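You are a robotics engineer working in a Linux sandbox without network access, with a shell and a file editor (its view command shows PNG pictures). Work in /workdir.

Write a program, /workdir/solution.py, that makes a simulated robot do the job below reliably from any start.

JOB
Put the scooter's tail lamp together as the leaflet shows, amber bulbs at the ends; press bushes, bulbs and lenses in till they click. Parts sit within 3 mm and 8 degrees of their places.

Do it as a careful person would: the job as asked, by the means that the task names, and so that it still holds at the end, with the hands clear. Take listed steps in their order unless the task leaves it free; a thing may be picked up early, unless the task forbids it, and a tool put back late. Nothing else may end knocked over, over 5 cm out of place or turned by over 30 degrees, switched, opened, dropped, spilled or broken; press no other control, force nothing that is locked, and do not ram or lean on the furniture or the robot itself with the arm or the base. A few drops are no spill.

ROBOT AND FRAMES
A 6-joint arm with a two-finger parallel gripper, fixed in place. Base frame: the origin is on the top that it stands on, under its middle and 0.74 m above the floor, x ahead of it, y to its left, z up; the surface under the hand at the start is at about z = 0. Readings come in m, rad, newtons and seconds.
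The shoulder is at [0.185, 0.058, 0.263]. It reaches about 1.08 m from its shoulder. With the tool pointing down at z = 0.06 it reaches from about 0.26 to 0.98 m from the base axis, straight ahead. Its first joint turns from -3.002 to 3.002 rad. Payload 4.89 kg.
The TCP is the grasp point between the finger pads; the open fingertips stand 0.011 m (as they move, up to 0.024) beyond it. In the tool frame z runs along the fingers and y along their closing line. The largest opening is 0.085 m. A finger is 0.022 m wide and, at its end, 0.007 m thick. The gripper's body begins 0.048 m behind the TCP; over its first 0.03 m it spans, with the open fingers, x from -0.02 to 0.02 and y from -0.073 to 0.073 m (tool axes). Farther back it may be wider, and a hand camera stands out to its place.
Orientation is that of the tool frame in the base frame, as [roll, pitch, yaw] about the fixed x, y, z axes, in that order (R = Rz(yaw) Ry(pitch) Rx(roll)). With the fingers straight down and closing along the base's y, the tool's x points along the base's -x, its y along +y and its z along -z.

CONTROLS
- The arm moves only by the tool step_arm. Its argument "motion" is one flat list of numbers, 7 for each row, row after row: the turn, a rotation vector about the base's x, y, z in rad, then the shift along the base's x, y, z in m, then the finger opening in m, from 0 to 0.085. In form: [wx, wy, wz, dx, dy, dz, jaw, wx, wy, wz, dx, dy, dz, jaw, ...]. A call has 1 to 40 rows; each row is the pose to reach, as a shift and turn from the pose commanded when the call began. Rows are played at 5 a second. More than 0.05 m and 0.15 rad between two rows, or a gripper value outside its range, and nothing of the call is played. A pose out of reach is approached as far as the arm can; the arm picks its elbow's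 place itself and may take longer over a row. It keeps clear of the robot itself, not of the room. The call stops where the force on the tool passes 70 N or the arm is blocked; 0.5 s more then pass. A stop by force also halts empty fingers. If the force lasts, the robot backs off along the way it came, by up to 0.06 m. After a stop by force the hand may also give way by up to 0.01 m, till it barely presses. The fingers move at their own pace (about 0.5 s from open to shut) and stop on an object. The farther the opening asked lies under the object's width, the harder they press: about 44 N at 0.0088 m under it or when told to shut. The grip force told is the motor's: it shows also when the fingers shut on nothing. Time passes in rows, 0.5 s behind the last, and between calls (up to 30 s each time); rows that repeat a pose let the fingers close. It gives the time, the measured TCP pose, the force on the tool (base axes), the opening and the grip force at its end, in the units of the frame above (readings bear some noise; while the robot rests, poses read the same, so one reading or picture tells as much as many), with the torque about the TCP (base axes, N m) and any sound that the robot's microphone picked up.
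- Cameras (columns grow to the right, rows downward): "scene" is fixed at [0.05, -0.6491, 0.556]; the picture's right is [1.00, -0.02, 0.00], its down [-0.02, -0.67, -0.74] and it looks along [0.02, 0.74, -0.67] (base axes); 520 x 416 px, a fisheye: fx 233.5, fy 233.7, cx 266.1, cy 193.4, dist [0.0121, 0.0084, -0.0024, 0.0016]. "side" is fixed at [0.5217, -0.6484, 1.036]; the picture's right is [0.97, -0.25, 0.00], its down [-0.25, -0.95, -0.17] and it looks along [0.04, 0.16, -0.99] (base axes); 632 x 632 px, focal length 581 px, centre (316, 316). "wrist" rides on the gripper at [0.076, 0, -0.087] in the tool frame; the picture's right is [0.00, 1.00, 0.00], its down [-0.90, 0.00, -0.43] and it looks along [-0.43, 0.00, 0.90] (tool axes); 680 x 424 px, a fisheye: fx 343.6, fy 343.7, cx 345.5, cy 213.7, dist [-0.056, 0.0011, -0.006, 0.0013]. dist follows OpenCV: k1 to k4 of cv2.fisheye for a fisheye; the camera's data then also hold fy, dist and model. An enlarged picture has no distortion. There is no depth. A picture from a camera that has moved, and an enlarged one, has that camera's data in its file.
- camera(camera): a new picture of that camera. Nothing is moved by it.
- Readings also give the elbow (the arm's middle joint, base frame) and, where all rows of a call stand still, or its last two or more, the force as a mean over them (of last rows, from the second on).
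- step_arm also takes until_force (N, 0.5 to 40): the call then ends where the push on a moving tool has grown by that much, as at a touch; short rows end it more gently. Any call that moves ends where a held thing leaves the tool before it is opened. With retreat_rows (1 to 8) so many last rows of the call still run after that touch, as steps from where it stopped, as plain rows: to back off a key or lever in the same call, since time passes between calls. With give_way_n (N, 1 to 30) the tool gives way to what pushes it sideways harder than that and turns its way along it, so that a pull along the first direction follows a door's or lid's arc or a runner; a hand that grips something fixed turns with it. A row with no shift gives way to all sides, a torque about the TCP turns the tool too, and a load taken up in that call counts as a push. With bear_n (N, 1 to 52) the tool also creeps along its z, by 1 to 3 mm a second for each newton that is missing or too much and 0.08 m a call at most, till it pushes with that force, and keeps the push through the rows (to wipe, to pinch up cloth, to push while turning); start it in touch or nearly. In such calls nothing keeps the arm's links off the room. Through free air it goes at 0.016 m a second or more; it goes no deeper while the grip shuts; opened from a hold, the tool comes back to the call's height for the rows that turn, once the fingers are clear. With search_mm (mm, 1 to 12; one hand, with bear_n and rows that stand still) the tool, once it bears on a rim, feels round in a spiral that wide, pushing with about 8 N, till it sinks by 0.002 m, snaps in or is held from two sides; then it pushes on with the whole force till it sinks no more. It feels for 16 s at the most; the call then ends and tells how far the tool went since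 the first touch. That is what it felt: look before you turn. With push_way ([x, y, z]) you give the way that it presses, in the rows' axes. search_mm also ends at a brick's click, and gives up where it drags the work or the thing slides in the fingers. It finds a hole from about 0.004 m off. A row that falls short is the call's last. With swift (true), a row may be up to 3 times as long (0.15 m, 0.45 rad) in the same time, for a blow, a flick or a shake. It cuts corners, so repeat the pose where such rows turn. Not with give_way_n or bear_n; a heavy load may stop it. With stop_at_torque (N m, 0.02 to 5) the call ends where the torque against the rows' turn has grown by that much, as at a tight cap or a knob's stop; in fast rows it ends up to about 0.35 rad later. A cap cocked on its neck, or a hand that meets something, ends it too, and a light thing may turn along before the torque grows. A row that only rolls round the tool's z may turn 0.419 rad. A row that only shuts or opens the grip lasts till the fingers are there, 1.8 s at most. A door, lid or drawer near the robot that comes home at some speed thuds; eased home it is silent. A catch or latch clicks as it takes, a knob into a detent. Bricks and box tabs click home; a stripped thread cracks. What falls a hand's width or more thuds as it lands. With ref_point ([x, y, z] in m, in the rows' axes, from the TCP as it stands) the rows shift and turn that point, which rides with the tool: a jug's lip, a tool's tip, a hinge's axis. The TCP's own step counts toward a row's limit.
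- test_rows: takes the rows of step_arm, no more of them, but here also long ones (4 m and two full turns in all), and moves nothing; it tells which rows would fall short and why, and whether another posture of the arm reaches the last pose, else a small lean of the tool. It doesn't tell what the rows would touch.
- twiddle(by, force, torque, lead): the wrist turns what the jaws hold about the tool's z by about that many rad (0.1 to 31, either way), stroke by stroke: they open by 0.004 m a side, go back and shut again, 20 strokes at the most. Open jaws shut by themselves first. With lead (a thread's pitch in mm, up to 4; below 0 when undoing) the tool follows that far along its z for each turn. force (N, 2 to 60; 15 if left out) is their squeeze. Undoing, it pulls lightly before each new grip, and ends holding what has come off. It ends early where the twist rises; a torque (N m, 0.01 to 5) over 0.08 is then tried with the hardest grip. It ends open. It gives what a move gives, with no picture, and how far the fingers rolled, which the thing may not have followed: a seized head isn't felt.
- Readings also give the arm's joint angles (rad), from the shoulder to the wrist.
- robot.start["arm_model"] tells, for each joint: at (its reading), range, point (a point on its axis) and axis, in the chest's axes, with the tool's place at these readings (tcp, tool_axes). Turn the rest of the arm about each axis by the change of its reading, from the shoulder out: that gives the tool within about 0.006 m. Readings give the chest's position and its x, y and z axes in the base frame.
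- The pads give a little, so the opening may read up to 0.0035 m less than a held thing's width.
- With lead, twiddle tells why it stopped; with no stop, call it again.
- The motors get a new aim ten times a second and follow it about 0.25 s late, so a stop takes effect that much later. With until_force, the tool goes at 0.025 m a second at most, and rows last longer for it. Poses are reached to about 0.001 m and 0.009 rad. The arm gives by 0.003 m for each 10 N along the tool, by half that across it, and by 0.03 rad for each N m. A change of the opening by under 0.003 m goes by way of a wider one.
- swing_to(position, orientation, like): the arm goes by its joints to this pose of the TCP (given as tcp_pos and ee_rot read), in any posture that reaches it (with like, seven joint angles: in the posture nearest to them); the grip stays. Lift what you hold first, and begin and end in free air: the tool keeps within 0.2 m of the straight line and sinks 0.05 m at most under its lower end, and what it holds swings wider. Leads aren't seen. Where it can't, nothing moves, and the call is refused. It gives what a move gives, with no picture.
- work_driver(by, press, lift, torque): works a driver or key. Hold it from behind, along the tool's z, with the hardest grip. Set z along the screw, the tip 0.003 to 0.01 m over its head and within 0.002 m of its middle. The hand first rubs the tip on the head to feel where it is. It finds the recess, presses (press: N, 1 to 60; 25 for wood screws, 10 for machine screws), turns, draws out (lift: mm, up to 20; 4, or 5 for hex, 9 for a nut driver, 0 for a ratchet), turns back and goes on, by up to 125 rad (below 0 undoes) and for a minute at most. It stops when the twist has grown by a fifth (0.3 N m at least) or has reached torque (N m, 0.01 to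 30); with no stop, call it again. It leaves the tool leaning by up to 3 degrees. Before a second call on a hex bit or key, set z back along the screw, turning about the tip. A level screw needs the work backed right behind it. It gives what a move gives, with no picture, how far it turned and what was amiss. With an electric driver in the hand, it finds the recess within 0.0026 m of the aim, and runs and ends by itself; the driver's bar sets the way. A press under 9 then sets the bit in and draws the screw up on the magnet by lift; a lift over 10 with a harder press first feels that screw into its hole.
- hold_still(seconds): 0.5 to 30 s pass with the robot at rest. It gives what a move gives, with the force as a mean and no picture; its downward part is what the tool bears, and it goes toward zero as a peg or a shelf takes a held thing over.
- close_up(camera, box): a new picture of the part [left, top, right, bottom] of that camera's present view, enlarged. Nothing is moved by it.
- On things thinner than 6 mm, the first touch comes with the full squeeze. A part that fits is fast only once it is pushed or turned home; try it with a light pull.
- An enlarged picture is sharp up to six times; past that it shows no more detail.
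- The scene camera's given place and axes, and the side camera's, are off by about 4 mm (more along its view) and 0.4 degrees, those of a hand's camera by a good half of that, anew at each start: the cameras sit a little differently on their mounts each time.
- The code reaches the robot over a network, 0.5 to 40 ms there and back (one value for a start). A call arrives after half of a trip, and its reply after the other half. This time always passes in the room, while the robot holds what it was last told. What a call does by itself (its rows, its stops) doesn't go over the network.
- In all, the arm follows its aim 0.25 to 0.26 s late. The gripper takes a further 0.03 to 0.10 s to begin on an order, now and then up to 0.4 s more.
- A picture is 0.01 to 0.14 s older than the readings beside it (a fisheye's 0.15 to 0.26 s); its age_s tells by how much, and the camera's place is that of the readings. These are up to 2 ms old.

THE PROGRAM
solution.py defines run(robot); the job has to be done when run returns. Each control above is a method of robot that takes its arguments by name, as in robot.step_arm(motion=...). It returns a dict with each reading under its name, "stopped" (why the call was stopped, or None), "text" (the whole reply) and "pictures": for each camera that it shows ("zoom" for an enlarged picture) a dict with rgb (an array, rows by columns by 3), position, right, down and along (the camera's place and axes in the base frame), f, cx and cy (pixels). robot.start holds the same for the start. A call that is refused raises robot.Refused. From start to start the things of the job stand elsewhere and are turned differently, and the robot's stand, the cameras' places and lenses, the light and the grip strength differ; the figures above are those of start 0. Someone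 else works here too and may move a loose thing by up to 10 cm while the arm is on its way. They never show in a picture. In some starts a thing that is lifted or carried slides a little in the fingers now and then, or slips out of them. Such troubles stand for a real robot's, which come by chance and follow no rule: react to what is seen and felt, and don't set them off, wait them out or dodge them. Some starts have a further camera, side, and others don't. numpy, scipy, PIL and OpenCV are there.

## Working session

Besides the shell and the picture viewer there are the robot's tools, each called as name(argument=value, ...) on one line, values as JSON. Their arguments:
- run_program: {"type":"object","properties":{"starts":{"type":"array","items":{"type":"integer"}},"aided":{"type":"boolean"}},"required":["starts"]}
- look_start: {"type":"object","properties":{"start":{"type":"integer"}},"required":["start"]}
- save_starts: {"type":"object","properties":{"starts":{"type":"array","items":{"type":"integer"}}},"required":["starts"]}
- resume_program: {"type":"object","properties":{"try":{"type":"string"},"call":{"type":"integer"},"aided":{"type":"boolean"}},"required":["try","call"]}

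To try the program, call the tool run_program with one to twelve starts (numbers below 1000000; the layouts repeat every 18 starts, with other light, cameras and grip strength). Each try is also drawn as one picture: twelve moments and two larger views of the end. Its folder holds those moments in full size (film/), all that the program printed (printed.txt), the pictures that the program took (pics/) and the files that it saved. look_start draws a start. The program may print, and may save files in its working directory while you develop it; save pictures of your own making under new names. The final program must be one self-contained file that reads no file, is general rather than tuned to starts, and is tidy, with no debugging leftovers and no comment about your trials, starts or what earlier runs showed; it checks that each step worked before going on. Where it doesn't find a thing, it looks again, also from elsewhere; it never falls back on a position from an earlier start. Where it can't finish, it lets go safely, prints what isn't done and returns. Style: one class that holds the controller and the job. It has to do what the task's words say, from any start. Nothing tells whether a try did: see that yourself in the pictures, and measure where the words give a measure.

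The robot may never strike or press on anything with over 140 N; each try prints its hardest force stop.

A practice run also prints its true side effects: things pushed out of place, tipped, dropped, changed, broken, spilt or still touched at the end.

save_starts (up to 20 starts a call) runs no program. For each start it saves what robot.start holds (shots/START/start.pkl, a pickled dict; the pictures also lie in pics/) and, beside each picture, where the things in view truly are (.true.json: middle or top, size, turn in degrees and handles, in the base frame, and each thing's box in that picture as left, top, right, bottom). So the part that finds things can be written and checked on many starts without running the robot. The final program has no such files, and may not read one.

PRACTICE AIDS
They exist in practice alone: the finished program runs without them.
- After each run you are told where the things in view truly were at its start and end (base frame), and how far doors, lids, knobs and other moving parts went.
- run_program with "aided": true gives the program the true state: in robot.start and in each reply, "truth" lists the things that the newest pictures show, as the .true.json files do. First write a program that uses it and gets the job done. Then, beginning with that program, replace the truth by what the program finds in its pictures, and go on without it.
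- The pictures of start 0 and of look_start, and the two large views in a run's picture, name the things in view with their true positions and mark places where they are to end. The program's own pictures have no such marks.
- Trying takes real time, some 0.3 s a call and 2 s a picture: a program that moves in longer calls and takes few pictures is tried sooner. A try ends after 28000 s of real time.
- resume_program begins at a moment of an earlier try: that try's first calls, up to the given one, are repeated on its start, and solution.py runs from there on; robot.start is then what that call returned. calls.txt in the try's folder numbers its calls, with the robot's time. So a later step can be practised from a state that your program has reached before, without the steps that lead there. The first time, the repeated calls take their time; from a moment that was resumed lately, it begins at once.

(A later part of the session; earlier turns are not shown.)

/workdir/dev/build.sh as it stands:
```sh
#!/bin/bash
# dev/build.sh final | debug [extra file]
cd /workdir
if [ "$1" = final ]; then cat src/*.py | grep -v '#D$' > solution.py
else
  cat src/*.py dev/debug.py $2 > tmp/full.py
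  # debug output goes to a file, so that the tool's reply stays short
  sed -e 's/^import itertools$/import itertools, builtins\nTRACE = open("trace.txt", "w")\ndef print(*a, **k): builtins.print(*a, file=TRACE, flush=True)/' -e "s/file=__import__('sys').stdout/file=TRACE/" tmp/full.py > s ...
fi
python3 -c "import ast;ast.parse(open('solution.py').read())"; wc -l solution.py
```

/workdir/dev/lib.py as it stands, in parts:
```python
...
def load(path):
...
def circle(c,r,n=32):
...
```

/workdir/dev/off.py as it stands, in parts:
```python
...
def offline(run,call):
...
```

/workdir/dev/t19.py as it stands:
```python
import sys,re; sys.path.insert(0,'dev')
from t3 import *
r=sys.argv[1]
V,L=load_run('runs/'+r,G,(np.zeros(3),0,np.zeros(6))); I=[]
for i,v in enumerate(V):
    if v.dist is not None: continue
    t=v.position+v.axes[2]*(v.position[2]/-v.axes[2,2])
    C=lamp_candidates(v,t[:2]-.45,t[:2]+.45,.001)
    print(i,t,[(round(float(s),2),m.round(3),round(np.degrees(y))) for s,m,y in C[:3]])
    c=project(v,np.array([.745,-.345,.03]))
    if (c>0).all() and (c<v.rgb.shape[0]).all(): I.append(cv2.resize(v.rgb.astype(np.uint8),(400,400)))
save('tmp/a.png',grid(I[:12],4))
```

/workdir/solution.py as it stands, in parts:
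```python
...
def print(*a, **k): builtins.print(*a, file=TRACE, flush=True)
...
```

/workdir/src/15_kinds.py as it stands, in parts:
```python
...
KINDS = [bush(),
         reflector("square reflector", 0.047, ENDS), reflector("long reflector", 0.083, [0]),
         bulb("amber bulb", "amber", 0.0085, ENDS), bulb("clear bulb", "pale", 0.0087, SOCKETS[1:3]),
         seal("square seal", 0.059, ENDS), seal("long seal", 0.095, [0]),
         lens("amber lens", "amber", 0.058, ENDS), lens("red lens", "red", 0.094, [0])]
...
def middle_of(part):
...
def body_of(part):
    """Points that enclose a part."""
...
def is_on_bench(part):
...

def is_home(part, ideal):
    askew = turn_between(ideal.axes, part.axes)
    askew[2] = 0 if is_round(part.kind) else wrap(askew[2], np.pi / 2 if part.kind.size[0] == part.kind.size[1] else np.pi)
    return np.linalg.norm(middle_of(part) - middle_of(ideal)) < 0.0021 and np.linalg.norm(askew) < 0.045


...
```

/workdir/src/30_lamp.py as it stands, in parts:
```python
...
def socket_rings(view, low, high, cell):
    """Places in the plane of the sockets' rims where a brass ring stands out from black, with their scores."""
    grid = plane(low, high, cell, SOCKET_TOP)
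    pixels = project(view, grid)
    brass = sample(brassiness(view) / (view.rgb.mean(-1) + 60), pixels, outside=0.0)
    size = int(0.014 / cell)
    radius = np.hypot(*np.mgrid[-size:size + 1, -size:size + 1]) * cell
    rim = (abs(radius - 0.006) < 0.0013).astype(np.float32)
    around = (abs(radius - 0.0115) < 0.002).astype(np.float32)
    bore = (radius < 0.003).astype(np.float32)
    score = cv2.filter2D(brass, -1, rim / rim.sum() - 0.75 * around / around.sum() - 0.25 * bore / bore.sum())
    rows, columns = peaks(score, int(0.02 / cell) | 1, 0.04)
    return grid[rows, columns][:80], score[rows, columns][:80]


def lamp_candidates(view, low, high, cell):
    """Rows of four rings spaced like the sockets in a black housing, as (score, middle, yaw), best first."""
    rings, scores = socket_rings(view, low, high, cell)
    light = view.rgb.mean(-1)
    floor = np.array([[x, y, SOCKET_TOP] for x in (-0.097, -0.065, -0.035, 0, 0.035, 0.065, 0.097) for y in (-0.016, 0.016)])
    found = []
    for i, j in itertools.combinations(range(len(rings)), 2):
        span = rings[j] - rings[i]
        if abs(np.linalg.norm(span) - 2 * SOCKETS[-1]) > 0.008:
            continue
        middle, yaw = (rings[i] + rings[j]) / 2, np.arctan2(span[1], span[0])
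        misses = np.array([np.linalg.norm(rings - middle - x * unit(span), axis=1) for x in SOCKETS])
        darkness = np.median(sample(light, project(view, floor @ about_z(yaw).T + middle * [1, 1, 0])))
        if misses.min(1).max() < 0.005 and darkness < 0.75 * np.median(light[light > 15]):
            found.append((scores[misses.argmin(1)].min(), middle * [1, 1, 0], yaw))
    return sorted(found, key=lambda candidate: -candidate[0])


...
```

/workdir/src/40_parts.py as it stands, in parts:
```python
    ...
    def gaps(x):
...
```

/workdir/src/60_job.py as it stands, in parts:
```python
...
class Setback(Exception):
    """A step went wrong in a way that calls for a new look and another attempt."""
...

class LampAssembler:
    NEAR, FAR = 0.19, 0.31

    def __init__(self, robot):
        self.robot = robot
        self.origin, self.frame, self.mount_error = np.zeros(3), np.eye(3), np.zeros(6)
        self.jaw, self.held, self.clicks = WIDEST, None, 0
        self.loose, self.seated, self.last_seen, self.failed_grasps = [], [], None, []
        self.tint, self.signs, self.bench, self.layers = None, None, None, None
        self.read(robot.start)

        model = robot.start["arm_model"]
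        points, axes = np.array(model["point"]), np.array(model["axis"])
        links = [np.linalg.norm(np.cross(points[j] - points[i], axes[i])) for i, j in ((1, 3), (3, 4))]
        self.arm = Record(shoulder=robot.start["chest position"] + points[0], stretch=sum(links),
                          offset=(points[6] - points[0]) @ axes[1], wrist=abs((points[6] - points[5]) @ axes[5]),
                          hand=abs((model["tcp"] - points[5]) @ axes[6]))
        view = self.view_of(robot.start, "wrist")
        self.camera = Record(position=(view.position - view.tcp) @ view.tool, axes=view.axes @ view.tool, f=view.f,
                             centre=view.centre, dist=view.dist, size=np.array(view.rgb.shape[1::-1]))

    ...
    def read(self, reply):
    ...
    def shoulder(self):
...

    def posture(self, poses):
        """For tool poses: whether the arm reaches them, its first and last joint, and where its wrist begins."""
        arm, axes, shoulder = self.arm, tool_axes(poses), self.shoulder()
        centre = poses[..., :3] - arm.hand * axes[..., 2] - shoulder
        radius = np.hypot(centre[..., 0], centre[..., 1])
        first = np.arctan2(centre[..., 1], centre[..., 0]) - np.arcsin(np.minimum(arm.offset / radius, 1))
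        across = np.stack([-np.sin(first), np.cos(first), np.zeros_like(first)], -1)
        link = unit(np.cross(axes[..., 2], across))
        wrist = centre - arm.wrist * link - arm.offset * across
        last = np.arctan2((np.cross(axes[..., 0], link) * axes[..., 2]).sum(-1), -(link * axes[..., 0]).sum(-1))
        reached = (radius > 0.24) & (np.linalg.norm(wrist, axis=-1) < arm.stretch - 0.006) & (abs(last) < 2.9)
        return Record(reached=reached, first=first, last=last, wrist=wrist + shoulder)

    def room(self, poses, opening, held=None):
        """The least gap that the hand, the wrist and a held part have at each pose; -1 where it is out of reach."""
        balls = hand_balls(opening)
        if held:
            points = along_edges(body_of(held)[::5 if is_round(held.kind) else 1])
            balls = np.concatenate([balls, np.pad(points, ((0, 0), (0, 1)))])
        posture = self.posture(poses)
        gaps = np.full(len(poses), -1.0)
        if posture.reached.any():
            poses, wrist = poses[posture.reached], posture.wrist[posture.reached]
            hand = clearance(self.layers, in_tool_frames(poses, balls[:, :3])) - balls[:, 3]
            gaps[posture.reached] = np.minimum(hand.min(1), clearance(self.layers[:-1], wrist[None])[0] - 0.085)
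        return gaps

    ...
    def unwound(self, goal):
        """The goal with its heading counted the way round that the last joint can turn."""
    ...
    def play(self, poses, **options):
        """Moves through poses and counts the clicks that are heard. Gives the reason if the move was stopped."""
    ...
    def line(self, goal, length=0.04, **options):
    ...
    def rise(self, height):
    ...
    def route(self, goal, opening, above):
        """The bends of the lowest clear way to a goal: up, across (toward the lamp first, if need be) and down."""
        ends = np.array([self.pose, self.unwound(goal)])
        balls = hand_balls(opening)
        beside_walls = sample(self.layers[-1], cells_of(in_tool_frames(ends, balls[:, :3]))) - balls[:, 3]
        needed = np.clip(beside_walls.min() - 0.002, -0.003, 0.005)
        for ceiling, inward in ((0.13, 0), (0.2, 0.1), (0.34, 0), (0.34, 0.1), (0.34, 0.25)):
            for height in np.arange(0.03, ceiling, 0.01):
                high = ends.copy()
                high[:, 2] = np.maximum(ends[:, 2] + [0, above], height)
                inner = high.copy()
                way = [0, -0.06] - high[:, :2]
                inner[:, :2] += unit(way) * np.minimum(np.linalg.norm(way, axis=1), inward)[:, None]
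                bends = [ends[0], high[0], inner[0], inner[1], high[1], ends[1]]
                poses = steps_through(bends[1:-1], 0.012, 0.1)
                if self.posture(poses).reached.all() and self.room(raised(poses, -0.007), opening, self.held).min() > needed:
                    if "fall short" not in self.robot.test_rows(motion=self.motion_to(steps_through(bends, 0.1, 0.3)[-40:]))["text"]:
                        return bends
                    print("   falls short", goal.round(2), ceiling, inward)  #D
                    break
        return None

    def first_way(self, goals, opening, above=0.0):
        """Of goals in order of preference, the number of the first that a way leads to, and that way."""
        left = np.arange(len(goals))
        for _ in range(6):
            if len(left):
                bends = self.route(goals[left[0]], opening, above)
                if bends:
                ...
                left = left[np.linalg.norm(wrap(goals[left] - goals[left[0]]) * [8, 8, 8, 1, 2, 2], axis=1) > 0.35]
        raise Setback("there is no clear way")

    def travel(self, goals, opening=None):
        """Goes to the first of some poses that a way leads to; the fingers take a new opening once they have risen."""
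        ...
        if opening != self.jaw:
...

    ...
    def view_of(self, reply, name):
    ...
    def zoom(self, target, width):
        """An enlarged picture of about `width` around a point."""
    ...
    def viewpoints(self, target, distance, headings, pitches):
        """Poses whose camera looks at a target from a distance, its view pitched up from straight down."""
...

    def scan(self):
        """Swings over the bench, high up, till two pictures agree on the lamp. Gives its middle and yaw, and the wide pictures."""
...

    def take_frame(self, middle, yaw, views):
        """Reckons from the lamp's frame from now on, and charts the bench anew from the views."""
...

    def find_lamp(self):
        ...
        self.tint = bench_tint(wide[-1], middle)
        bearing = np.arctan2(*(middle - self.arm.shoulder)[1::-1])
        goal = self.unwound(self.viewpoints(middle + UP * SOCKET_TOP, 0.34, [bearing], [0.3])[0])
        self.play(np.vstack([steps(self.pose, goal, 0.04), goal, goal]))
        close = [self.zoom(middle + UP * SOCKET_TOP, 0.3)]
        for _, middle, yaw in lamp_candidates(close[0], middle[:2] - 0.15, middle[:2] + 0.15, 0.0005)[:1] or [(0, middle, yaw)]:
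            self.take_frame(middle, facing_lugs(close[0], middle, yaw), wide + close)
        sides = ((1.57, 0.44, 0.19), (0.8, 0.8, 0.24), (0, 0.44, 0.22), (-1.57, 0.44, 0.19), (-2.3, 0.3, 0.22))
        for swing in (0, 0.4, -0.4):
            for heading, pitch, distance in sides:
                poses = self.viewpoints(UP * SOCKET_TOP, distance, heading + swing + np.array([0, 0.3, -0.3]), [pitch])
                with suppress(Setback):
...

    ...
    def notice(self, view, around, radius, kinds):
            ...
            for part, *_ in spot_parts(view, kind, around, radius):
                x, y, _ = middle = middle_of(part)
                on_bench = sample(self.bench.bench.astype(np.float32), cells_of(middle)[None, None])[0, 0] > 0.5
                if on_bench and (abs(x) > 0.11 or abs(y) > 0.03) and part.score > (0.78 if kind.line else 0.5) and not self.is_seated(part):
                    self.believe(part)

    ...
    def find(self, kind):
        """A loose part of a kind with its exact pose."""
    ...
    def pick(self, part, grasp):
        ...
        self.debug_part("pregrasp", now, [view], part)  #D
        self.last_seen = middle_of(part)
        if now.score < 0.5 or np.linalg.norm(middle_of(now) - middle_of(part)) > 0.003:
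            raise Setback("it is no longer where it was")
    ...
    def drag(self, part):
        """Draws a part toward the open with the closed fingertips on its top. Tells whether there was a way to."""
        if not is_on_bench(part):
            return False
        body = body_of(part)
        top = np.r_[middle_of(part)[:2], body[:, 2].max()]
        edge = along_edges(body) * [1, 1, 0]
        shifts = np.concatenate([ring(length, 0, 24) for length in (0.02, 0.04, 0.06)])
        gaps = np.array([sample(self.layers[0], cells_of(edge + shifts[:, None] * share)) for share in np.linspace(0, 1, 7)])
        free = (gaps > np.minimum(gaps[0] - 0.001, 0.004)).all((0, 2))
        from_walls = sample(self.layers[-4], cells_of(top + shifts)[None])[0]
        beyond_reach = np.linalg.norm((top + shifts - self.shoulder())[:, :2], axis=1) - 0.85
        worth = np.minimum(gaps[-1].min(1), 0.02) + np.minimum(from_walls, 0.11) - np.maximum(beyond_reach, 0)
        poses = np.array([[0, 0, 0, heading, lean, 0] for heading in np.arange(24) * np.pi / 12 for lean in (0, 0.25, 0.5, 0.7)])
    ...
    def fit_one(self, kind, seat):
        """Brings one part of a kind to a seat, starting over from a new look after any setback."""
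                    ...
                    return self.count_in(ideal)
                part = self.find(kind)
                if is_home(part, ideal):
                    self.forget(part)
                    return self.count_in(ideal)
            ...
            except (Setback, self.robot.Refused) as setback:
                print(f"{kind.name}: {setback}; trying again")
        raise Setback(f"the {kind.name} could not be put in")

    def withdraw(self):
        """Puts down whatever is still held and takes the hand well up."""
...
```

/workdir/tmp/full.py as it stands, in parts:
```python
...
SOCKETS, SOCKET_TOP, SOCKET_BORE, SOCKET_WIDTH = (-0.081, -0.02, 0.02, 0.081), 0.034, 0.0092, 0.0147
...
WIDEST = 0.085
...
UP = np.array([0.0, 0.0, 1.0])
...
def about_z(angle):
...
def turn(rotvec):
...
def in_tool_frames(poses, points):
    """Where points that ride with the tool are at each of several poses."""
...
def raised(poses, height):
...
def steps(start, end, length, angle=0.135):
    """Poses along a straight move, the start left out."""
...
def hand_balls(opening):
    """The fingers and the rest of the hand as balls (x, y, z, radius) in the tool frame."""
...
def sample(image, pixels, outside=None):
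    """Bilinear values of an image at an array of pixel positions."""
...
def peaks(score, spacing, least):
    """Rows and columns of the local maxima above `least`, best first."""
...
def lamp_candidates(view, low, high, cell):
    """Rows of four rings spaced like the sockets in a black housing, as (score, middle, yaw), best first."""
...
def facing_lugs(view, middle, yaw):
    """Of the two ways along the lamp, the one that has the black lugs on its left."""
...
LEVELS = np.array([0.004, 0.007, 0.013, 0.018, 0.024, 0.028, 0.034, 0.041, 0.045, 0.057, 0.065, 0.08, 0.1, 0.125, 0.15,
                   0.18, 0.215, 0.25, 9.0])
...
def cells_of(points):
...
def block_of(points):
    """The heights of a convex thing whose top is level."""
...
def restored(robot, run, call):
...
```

```bash
cd /workdir; tail -8 runs/025_start15/calls.txt | cut -c1-200; cat > dev/t21.py <<'E'
import sys; sys.path.insert(0,'dev')
from off import *
run,call=sys.argv[1],int(sys.argv[2])
state,_=pickle.load(gzip.open('/workdir/runs/%s/state_%d.pkl.gz'%(run,call)))
job=offline(run,call); job.pose=state['pose']
print(job.pose, job.posture(job.pose), job.room(job.pose[None],WIDEST), job.shoulder())
for dz in (0,.02,.05,.1,.2): print(dz,job.room(raised(job.pose[None],dz),WIDEST), job.posture(raised(job.pose,dz)).reached)
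H=np.maximum.reduce([job.bench.heights]+[block_of(body_of(p)) for p in job.loose])
im=cv2.applyColorMap((np.sqrt(H.clip(0,.3)/.3)*255).astype(np.uint8),cv2.COLORMAP_JET)
for c in cells_of(in_tool_frames(job.pose[None],hand_balls(WIDEST)[:,:3]))[0]: cv2.circle(im,tuple(map(int,c)),1,(255,255,255))
cv2.imwrite('tmp/a.png',im[::-1])
print([(p.kind.name,middle_of(p).round(3)) for p in job.loose if p.kind.family=='bush'])
E
python3 dev/t21.py 025_start15 54
```

```text
48 55.5 s close_up
49 57.7 s test_rows
50 60.6 s step_arm
51 60.6 s close_up
52 62.4 s test_rows
53 64.7 s step_arm
54 64.7 s close_up
55 95.6 s step_arm
[-0.03834542 -0.16285106  0.19689651  3.13622587 -0.443      -0.00159265] namespace(reached=np.False_, first=np.float64(-0.2676447958227735), last=np.float64(2.9035980112824284), wrist=array([-0.26526001, -0.26789348,  0.37401231])) [-1.] [-0.67769815 -0.15479297  0.26359651]
0 [-1.] False
0.02 [-1.] False
0.05 [-1.] False
0.1 [-1.] False
0.2 [-1.] False
[('blue bush', array([ 0.009, -0.054,  0.009])), ('blue bush', array([ 0.124, -0.19 ,  0.009]))]
```

View /workdir/tmp/a.png

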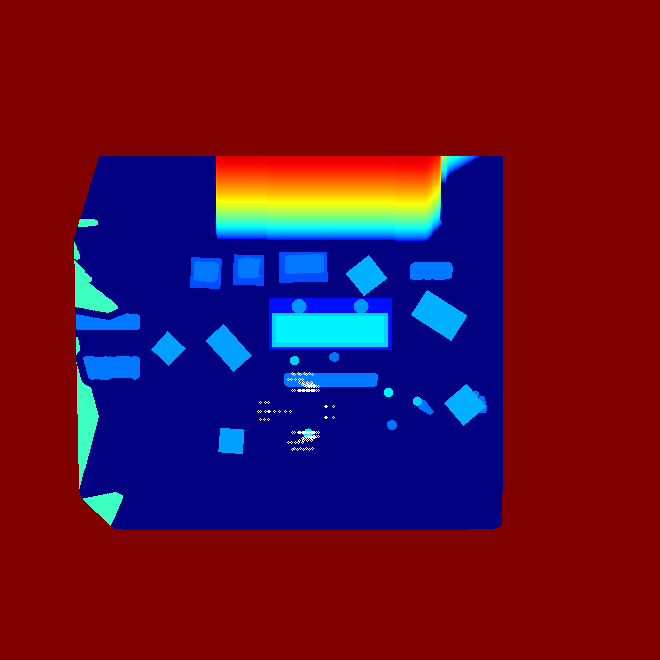

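```bash
cd /workdir; python3 - <<'E'
import pickle
m=pickle.load(open('shots/0/start.pkl','rb'))['arm_model']; print(m['range'])
s=open('src/30_lamp.py').read()
s=s.replace("- 2 * SOCKETS[-1]) > 0.008:","- 2 * SOCKETS[-1]) > 14 * cell:").replace("if misses.min(1).max() < 0.005 and darkness","if misses.min(1).max() < 9 * cell and darkness")
s=s.replace("peaks(score, int(0.02 / cell) | 1, 0.04)","peaks(score, int(0.02 / cell) | 1, 0.08)")
open('src/30_lamp.py','w').write(s)
E
python3 dev/t19.py 025_start5; python3 dev/t20.py $(cd runs; ls -d 02[0124]_*) | awk '{print $1,$2,$NF, $(NF-1)}' | tr '\n' ';'
```

```text
[[-2.96706, 2.96706], [-1.65806, 1.95477], [0.0, 0.0], [0.03491, 2.86234], [-1.15192, 4.76475], [-2.96706, 2.96706], [-3.05433, 3.05433]]
2 [ 0.36 -0.53  0.  ] []
4 [ 0.52 -0.39 -0.  ] []
6 [ 0.62 -0.21 -0.  ] [(0.19, array([ 0.75, -0.33,  0.  ]), 135)]
8 [ 0.66 -0.    0.  ] [(0.11, array([ 0.75, -0.33,  0.  ]), -42)]
10 [0.63 0.21 0.  ] []
12 [0.52 0.39 0.  ] []
14 [0.36 0.52 0.  ] []
16 [0.32 0.45 0.  ] []
18 [0.46 0.33 0.  ] []
20 [0.54 0.17 0.  ] []
22 [ 0.57 -0.    0.  ] []
24 [ 0.55 -0.17  0.  ] [(0.17, array([ 0.74, -0.33,  0.  ]), -45)]
26 [ 0.45 -0.33  0.  ] []
28 [ 0.32 -0.45  0.  ] [(0.09, array([ 0.71, -0.37,  0.  ]), 135)]
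30 [ 0.4  -0.61 -0.  ] []
32 [ 0.59 -0.45  0.  ] [(0.19, array([ 0.75, -0.33,  0.  ]), -46)]
34 [ 0.71 -0.24  0.  ] [(0.18, array([ 0.74, -0.33,  0.  ]), -45)]
36 [ 0.76 -0.    0.  ] []
38 [0.72 0.24 0.  ] []
40 [0.59 0.45 0.  ] []
42 [0.43 0.58 0.  ] []
020_start10 4 1 0.15;020_start10 6 1 0.17;020_start11 4 1 0.13;020_start11 6 1 0.15;020_start12 4 1 0.15;020_start12 6 1 0.16;020_start16 4 1 0.16;020_start16 6 1 0.19;020_start17 4 1 0.35;020_start17 6 1 0.16;020_start17 8 1 0.17;020_start17 22 1 0.22;020_start17 24 1 0.18;020_start17 26 0 0.30;020_start17 32 1 0.22;020_start6 2 1 0.18;020_start6 4 1 0.18;021_start10 4 1 0.14;021_start10 6 1 0.17;021_start12 4 1 0.14;021_start12 6 1 0.16;021_start17 4 1 0.24;021_start17 6 1 0.18;021_start17 22 1 0.23;021_start2 10 1 0.17;021_start2 12 1 0.15;021_start4 2 1 0.17;021_start4 4 1 0.17;021_start8 4 3 0.17;021_start8 6 1 0.18;021_start8 8 1 0.17;022_start1 2 2 0.14;022_start1 4 1 0.15;022_start13 4 1 0.16;022_start13 6 1 0.16;022_start14 2 2 0.18;022_start14 4 1 0.15;022_start15 2 2 0.20;022_start15 4 1 0.16;022_start5 4 0 0.39;022_start5 6 1 0.20;022_start5 22 0 0.29;022_start5 24 1 0.18;022_start5 26 0 0.28;022_start5 32 2 0.21;022_start5 34 1 0.20;022_start9 4 1 0.29;022_start9 6 1 0.17;024_start0 2 1 0.17;024_start0 4 1 0.17;024_start15 2 2 0.20;024_start15 4 1 0.16;024_start3 10 1 0.16;024_start3 12 1 0.16;024_start7 4 1 0.21;024_start7 6 1 0.14;
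```

```bash
cd /workdir; python3 - <<'E'
s=open('src/60_job.py').read()
def rep(a,b):
    global s
    assert s.count(a)==1,(s.count(a),a); s=s.replace(a,b)
rep('''class LampAssembler:''','''class Hemmed(Setback):
    """No clear way leads from where the hand is."""


class LampAssembler:''')
rep('''    def posture(self, poses):
        """For tool poses: whether the arm reaches them, its first and last joint, and where its wrist begins."""''',
'''    def posture(self, poses, spare=1.0):
        """For tool poses: whether the arm reaches them with some to spare, its first and last joint, and where its wrist begins."""''')
rep('''        reached = (radius > 0.24) & (np.linalg.norm(wrist, axis=-1) < arm.stretch - 0.006) & (abs(last) < 2.9)
''','''        reached = (radius > 0.23 + 0.01 * spare) & (abs(last) < 3 - 0.1 * spare)
        reached &= np.linalg.norm(wrist, axis=-1) < arm.stretch - 0.003 - 0.003 * spare
''')
rep("def room(self, poses, opening, held=None):","def room(self, poses, opening, held=None, spare=1.0):")
rep('''        posture = self.posture(poses)
        gaps''','''        posture = self.posture(poses, spare)
        gaps''')
rep('''if self.posture(poses).reached.all() and self.room(raised(poses, -0.007), opening, self.held).min() > needed:''',
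'''if self.posture(poses, 0).reached.all() and self.room(raised(poses, -0.007), opening, self.held, 0).min() > needed:''')
rep('''raise Setback("there is no clear way")''','''raise Hemmed("there is no clear way")''')
rep('''    def travel(self, goals, opening=None):''','''    def back_off(self):
        """Takes the hand up and in over the lamp's front, where it is free to turn."""
        self.rise(max(0.2 - self.pose[2], 0))
        self.line(np.r_[0, -0.1, self.pose[2:]], 0.02)
        self.play(steps(self.pose, self.unwound(np.r_[self.pose[:3], 0, 0, 0]), 0.02))

    def travel(self, goals, opening=None):''')
a=s.index('    def scan(self):'); b=s.index('    def take_frame')
s=s[:a]+'''    def swing(self, goal):
        self.play(np.vstack([steps(self.pose, self.unwound(goal), 0.04), goal, goal]))

    def over(self, target, distance, pitch):
        """The pose that looks down at a target from the robot's side."""
        return self.viewpoints(target, distance, [np.arctan2(*(target - self.arm.shoulder)[1::-1])], [pitch])[0]

    def scan(self):
        """Swings over the bench, high up, till a look from above bears out what seems to be the lamp.
        Gives its middle and yaw, and the wide pictures."""
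        def glance(goal, target):
            self.swing(goal)
            views.append(self.view_of(self.robot.camera(camera="wrist"), "wrist"))
            found = lamp_candidates(self.zoom(target, 0.65), target[:2] - 0.45, target[:2] + 0.45, 0.001)
            return [(middle, yaw) for _, middle, yaw in found if np.linalg.norm(middle - foot) < 0.9][:1]

        foot, views = self.arm.shoulder * [1, 1, 0], []
        headings = np.arange(-1.05, 1.1, 0.35) * (1 if self.pose[1] < foot[1] else -1)
        self.line(raised(self.pose, 0.36 - self.pose[2]))
        for distance in (0.72, 0.52, 0.9):
            for heading in headings:
                way = about_z(heading)[:, 0]
                for place, _ in glance(np.r_[foot + 0.42 * way + 0.36 * UP, heading, distance - 0.62, 0], foot + distance * way):
                    for middle, yaw in glance(self.over(place, 0.47, 0.25), place):
                        if np.linalg.norm(middle - place) < 0.07:
                            return middle, yaw, views
            headings = headings[::-1]
        raise Setback("the lamp was not found")

'''+s[b:]
rep('''        bearing = np.arctan2(*(middle - self.arm.shoulder)[1::-1])
        goal = self.unwound(self.viewpoints(middle + UP * SOCKET_TOP, 0.34, [bearing], [0.3])[0])
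        self.play(np.vstack([steps(self.pose, goal, 0.04), goal, goal]))
''','''        self.swing(self.over(middle + UP * SOCKET_TOP, 0.34, 0.3))
''')
rep('''        for _, middle, yaw in lamp_candidates(close[0], middle[:2] - 0.15, middle[:2] + 0.15, 0.0005)[:1] or [(0, middle, yaw)]:
            self.take_frame(middle, facing_lugs(close[0], middle, yaw), wide + close)
''','''        found = lamp_candidates(close[0], middle[:2] - 0.15, middle[:2] + 0.15, 0.0005)
        middle, yaw = found[0][1:] if found else (middle, yaw)
        self.take_frame(middle, facing_lugs(close[0], middle, yaw), wide + close)
''')
rep("for swing in (0, 0.4, -0.4):","for aside in (0, 0.4, -0.4):"); rep("heading + swing + np.array","heading + aside + np.array")
rep('''        if not is_on_bench(part):
            return False
        body = body_of(part)
        top = np.r_[middle_of(part)[:2], body[:, 2].max()]
''','''        body = body_of(part)
        top = np.r_[middle_of(part)[:2], body[:, 2].max()]
        if is_over_lamp(top):
            return False
        layer = self.layers[0 if is_on_bench(part) else np.searchsorted(LEVELS, body[:, 2].min()) + 1]
''')
rep("gaps = np.array([sample(self.layers[0], cells_of(edge + shifts[:, None] * share))","gaps = np.array([sample(layer, cells_of(edge + shifts[:, None] * share))")
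rep('''        worth = np.minimum(gaps[-1].min(1), 0.02) + np.minimum''','''        from_things = sample(self.layers[0], cells_of(edge + shifts[:, None])).min(1)
        worth = np.minimum(from_things, 0.02) + np.minimum''')
rep('''                x, y, _ = middle = middle_of(part)
''','''                middle = middle_of(part)
''')
rep("if on_bench and (abs(x) > 0.11 or abs(y) > 0.03) and part.score","if on_bench and not is_over_lamp(middle) and part.score")
rep('''                part = self.find(kind)
                if is_home''','''                part = self.find(kind)
                self.last_seen = middle_of(part)
                if is_home''')
rep('''        self.last_seen = middle_of(part)
        if now.score < 0.5''','''        if now.score < 0.5''')
rep('''                print(f"{kind.name}: {setback}; trying again")
''','''                print(f"{kind.name}: {setback}; trying again")
                if isinstance(setback, Hemmed):
                    self.back_off()
''')
open('src/60_job.py','w').write(s)
s=open('src/15_kinds.py').read()
rep('''def is_home(part, ideal):''','''def is_over_lamp(point):
    return abs(point[0]) < 0.113 and abs(point[1]) < 0.031


def is_home(part, ideal):''')
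open('src/15_kinds.py','w').write(s)
E
grep -n 'call' runs/025_start3/trace.txt; grep -n '' runs/025_start3/calls.txt | sed -n 125,150p
```

```text
4:   (call 84)
12:   (call 112)
125:125 146.6 s step_arm
126:126 146.7 s close_up
127:127 147.6 s step_arm
128:128 148.5 s step_arm
129:129 150.0 s step_arm
130:130 151.4 s step_arm
131:131 152.3 s step_arm
132:132 153.8 s step_arm
133:133 155.0 s step_arm
134:134 155.0 s test_rows
135:135 157.9 s step_arm
136:136 157.9 s test_rows
137:137 158.7 s step_arm
138:138 160.2 s step_arm
139:139 161.9 s step_arm
140:140 161.9 s close_up
141:141 162.0 s test_rows
142:142 163.7 s step_arm
143:143 163.8 s close_up
144:144 164.1 s test_rows
145:145 165.8 s step_arm
146:146 165.8 s close_up
147:147 165.9 s test_rows
148:148 167.7 s step_arm
149:149 167.7 s close_up
150:150 169.1 s test_rows
```

```bash
cd /workdir; cat > dev/res.sh <<'E'
#!/bin/bash
# dev/res.sh RUN STATE CALL NTASKS [python line]
cat > /workdir/tmp/res.py <<F

def make(robot):
    job = restored(robot, '$1', $2); job.robot.calls = $3; job.log = []
    ${5:-pass}
    return job
def go(job):
    try:
        for kind, seat in [(kind, seat) for kind in KINDS for seat in kind.seats][len(job.seated):][:$4]:
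            print("==", kind.name, seat[0], job.reply["clock"]); job.fit_one(kind, seat)
    except Setback as s: print("Stopped", s)
    job.withdraw()
F
/workdir/dev/build.sh debug tmp/res.py
E
chmod +x dev/res.sh; dev/res.sh 025_start3 112 135 1 "job.jaw = 0.011"
```

```text
1572 solution.py
```

resume_program(try="025_start3", call=135, aided=true)

```text
start 3: the program ran to its end; ended at 280 s after 108 calls; force stops 0; side effects: none; picture: runs/026_start3/film.png
truly, at the start (base frame, m): square reflector middle [0.504, -0.141, 0.012], turned -148.0 degrees; square grey seal middle [0.439, -0.084, 0.011], turned -77.0 degrees; long reflector middle [0.441, -0.209, 0.012], turned 46.0 degrees; long grey seal middle [0.747, -0.229, 0.011], turned -43.0 degrees; square reflector middle [0.336, -0.212, 0.012], turned 25.0 degrees; square grey seal middle [0.621, -0.09, 0.011], turned -70.0 degrees; amber lens middle [0.727, -0.455, 0.014], turned -53.0 degrees; amber flasher bulb middle [0.499, -0.259, 0.017], turned 166.0 degrees; red lens middle [0.855, -0.485, 0.014], turned 162.0 degrees; clear stop bulb middle [0.618, -0.5, 0.017], turned -16.0 degrees; clear stop bulb middle [0.463, -0.359, 0.017], turned 38.0 degrees; amber lens middle [0.534, -0.621, 0.014], turned 154.0 degrees; amber flasher bulb middle [0.552, -0.479, 0.017], turned -92.0 degrees; blue mounting bush middle [0.579, -0.428, 0.009], turned -67.0 degrees; blue mounting bush middle [0.824, -0.389, 0.009], turned 32.0 degrees; black pickup middle [0.437, 0.055, 0.014], turned -37.0 degrees
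truly, at the end (base frame, m): square reflector middle [0.504, -0.141, 0.012], turned -148.0 degrees; square grey seal middle [0.439, -0.084, 0.011], turned -77.0 degrees; long reflector middle [0.441, -0.209, 0.012], turned 46.0 degrees; long grey seal middle [0.747, -0.229, 0.011], turned -43.0 degrees; square reflector middle [0.336, -0.212, 0.012], turned 25.0 degrees; square grey seal middle [0.621, -0.09, 0.011], turned -70.0 degrees; amber lens middle [0.727, -0.455, 0.014], turned -53.0 degrees; amber flasher bulb middle [0.499, -0.259, 0.017], turned 166.0 degrees; red lens middle [0.855, -0.485, 0.014], turned 162.0 degrees; clear stop bulb middle [0.618, -0.5, 0.017], turned -16.0 degrees; clear stop bulb middle [0.463, -0.359, 0.017], turned 38.0 degrees; amber lens middle [0.534, -0.621, 0.014], turned 154.0 degrees; amber flasher bulb middle [0.552, -0.479, 0.017], turned -92.0 degrees; blue mounting bush middle [0.639, -0.221, 0.024], turned -38.0 degrees; blue mounting bush middle [0.726, -0.309, 0.024], turned -135.0 degrees; seal rest middle [0.747, -0.229, 0.005], turned -43.0 degrees
```

```bash
cd /workdir; cut -c1-170 runs/026_start3/trace.txt | head -50
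```

```text
== blue bush 0.062 157.9
   (call 135)
   examined NONE [0, 1]
   examined [3, 4] [102.7  51.2  15.4] z [ 0.99  0.14 -0.01] [0.83 0.89]  err [ 0.3 -0.2  0.4] tilt 90
  drag [0.103 0.051 0.061 1.571 0.    0.   ] [0.   0.04 0.  ]
   examined [5, 6] [103.3  64.2  14.6] z [ 0.99  0.13 -0.01] [0.83 0.88]  err [ 0.1  0.7 -0.4] tilt 90
  grasp [0.107 0.065 0.037 0.126 0.    0.   ] 0.03 0.0051 5.35
   pregrasp [7] [103.4  64.1  14.6] z [ 0.99  0.12 -0.01] [0.9] moved [ 0.1 -0.1 -0. ] err [ 0.2  0.6 -0.4] tilt 90
  grip [-0.1  0.2  0.7] 0.0171 37.3 held [ 3.9 -0.1 22.6]
   inhand 8 | 0.81 [ 0.7 -0.1  0. ] [ 0.  0. -0.] | 0.96 [-0.8 -0.1  1.9] [0.  4.4 0. ] err [ 0.8  0.4 -0.7] tilt 90
  set down at [-0.249  0.081  0.034  0.     0.09  -0.   ]
  touched [-0.7  0.1 -2.3] [0.1, -0.9, 0.4]
   examined [9, 10] [-251.2   81.4    9. ] z [ 1. -0. -0.] [0.82 0.89]  err [-0.1  0.3  0. ] tilt 90
  grasp [-0.235  0.081  0.027 -0.001 -0.7    0.   ] 0.03 0.0013 3.69
   pregrasp [11] [-251.3   81.3    9. ] z [ 1.  0. -0.] [0.84] moved [-0.1 -0.2  0. ] err [-0.2  0.1  0. ] tilt 90
  grip [-0.1  0.2 -0.9] 0.0172 37.8 held [ 1.6 -0.2 23.8]
   inhand 12 | 0.72 [0.5 0.1 0. ] [-0. -0.  0.] | 0.82 [-0.6  0.1  1.6] [-0.  -2.6  0. ] err [0.2 0.2 0. ] tilt 90
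  set down at [-0.276  0.081  0.026  0.     0.877 -0.   ]
  touched [ 1.1  0.4 -0.1] [-0.4, 0.7, 0.1]
   examined [13, 14] [-257.    81.4    9. ] z [-0. -0.  1.] [0.99 0.98]  err [-0.3  0.3  0. ] tilt 0
  grasp [-0.257  0.081  0.034  0.     0.     0.   ] 0.03 0.0097 0.0
   pregrasp [15] [-257.1   81.4    9. ] z [-0. -0.  1.] [0.99] moved [-0.  0. -0.] err [-0.3  0.3  0. ] tilt 0
  grip [-0.1  0.3  0.6] 0.017 38.3 held [-0.1 -0.3 25.7]
   inhand 16 | 0.80 [-0.8 -0.1 -0. ] [-0. -0.  0.] | 0.91 [-0.3 -0.2 -0.8] [-0.  -3.7 -0. ] err [0.5 0.1 0.1] tilt 0
  search 2 from [ 0.1 -0.1 11.2] to [ 0.2 -0.7 -0.2] 2 [-0.6, -0.7, 0.3] 0.017 stopped in row 8: it sank and 
CPU 8 s, 70 moves, 17 pictures
```

```bash
cd /workdir; dev/build.sh debug
```

```text
1561 solution.py
```

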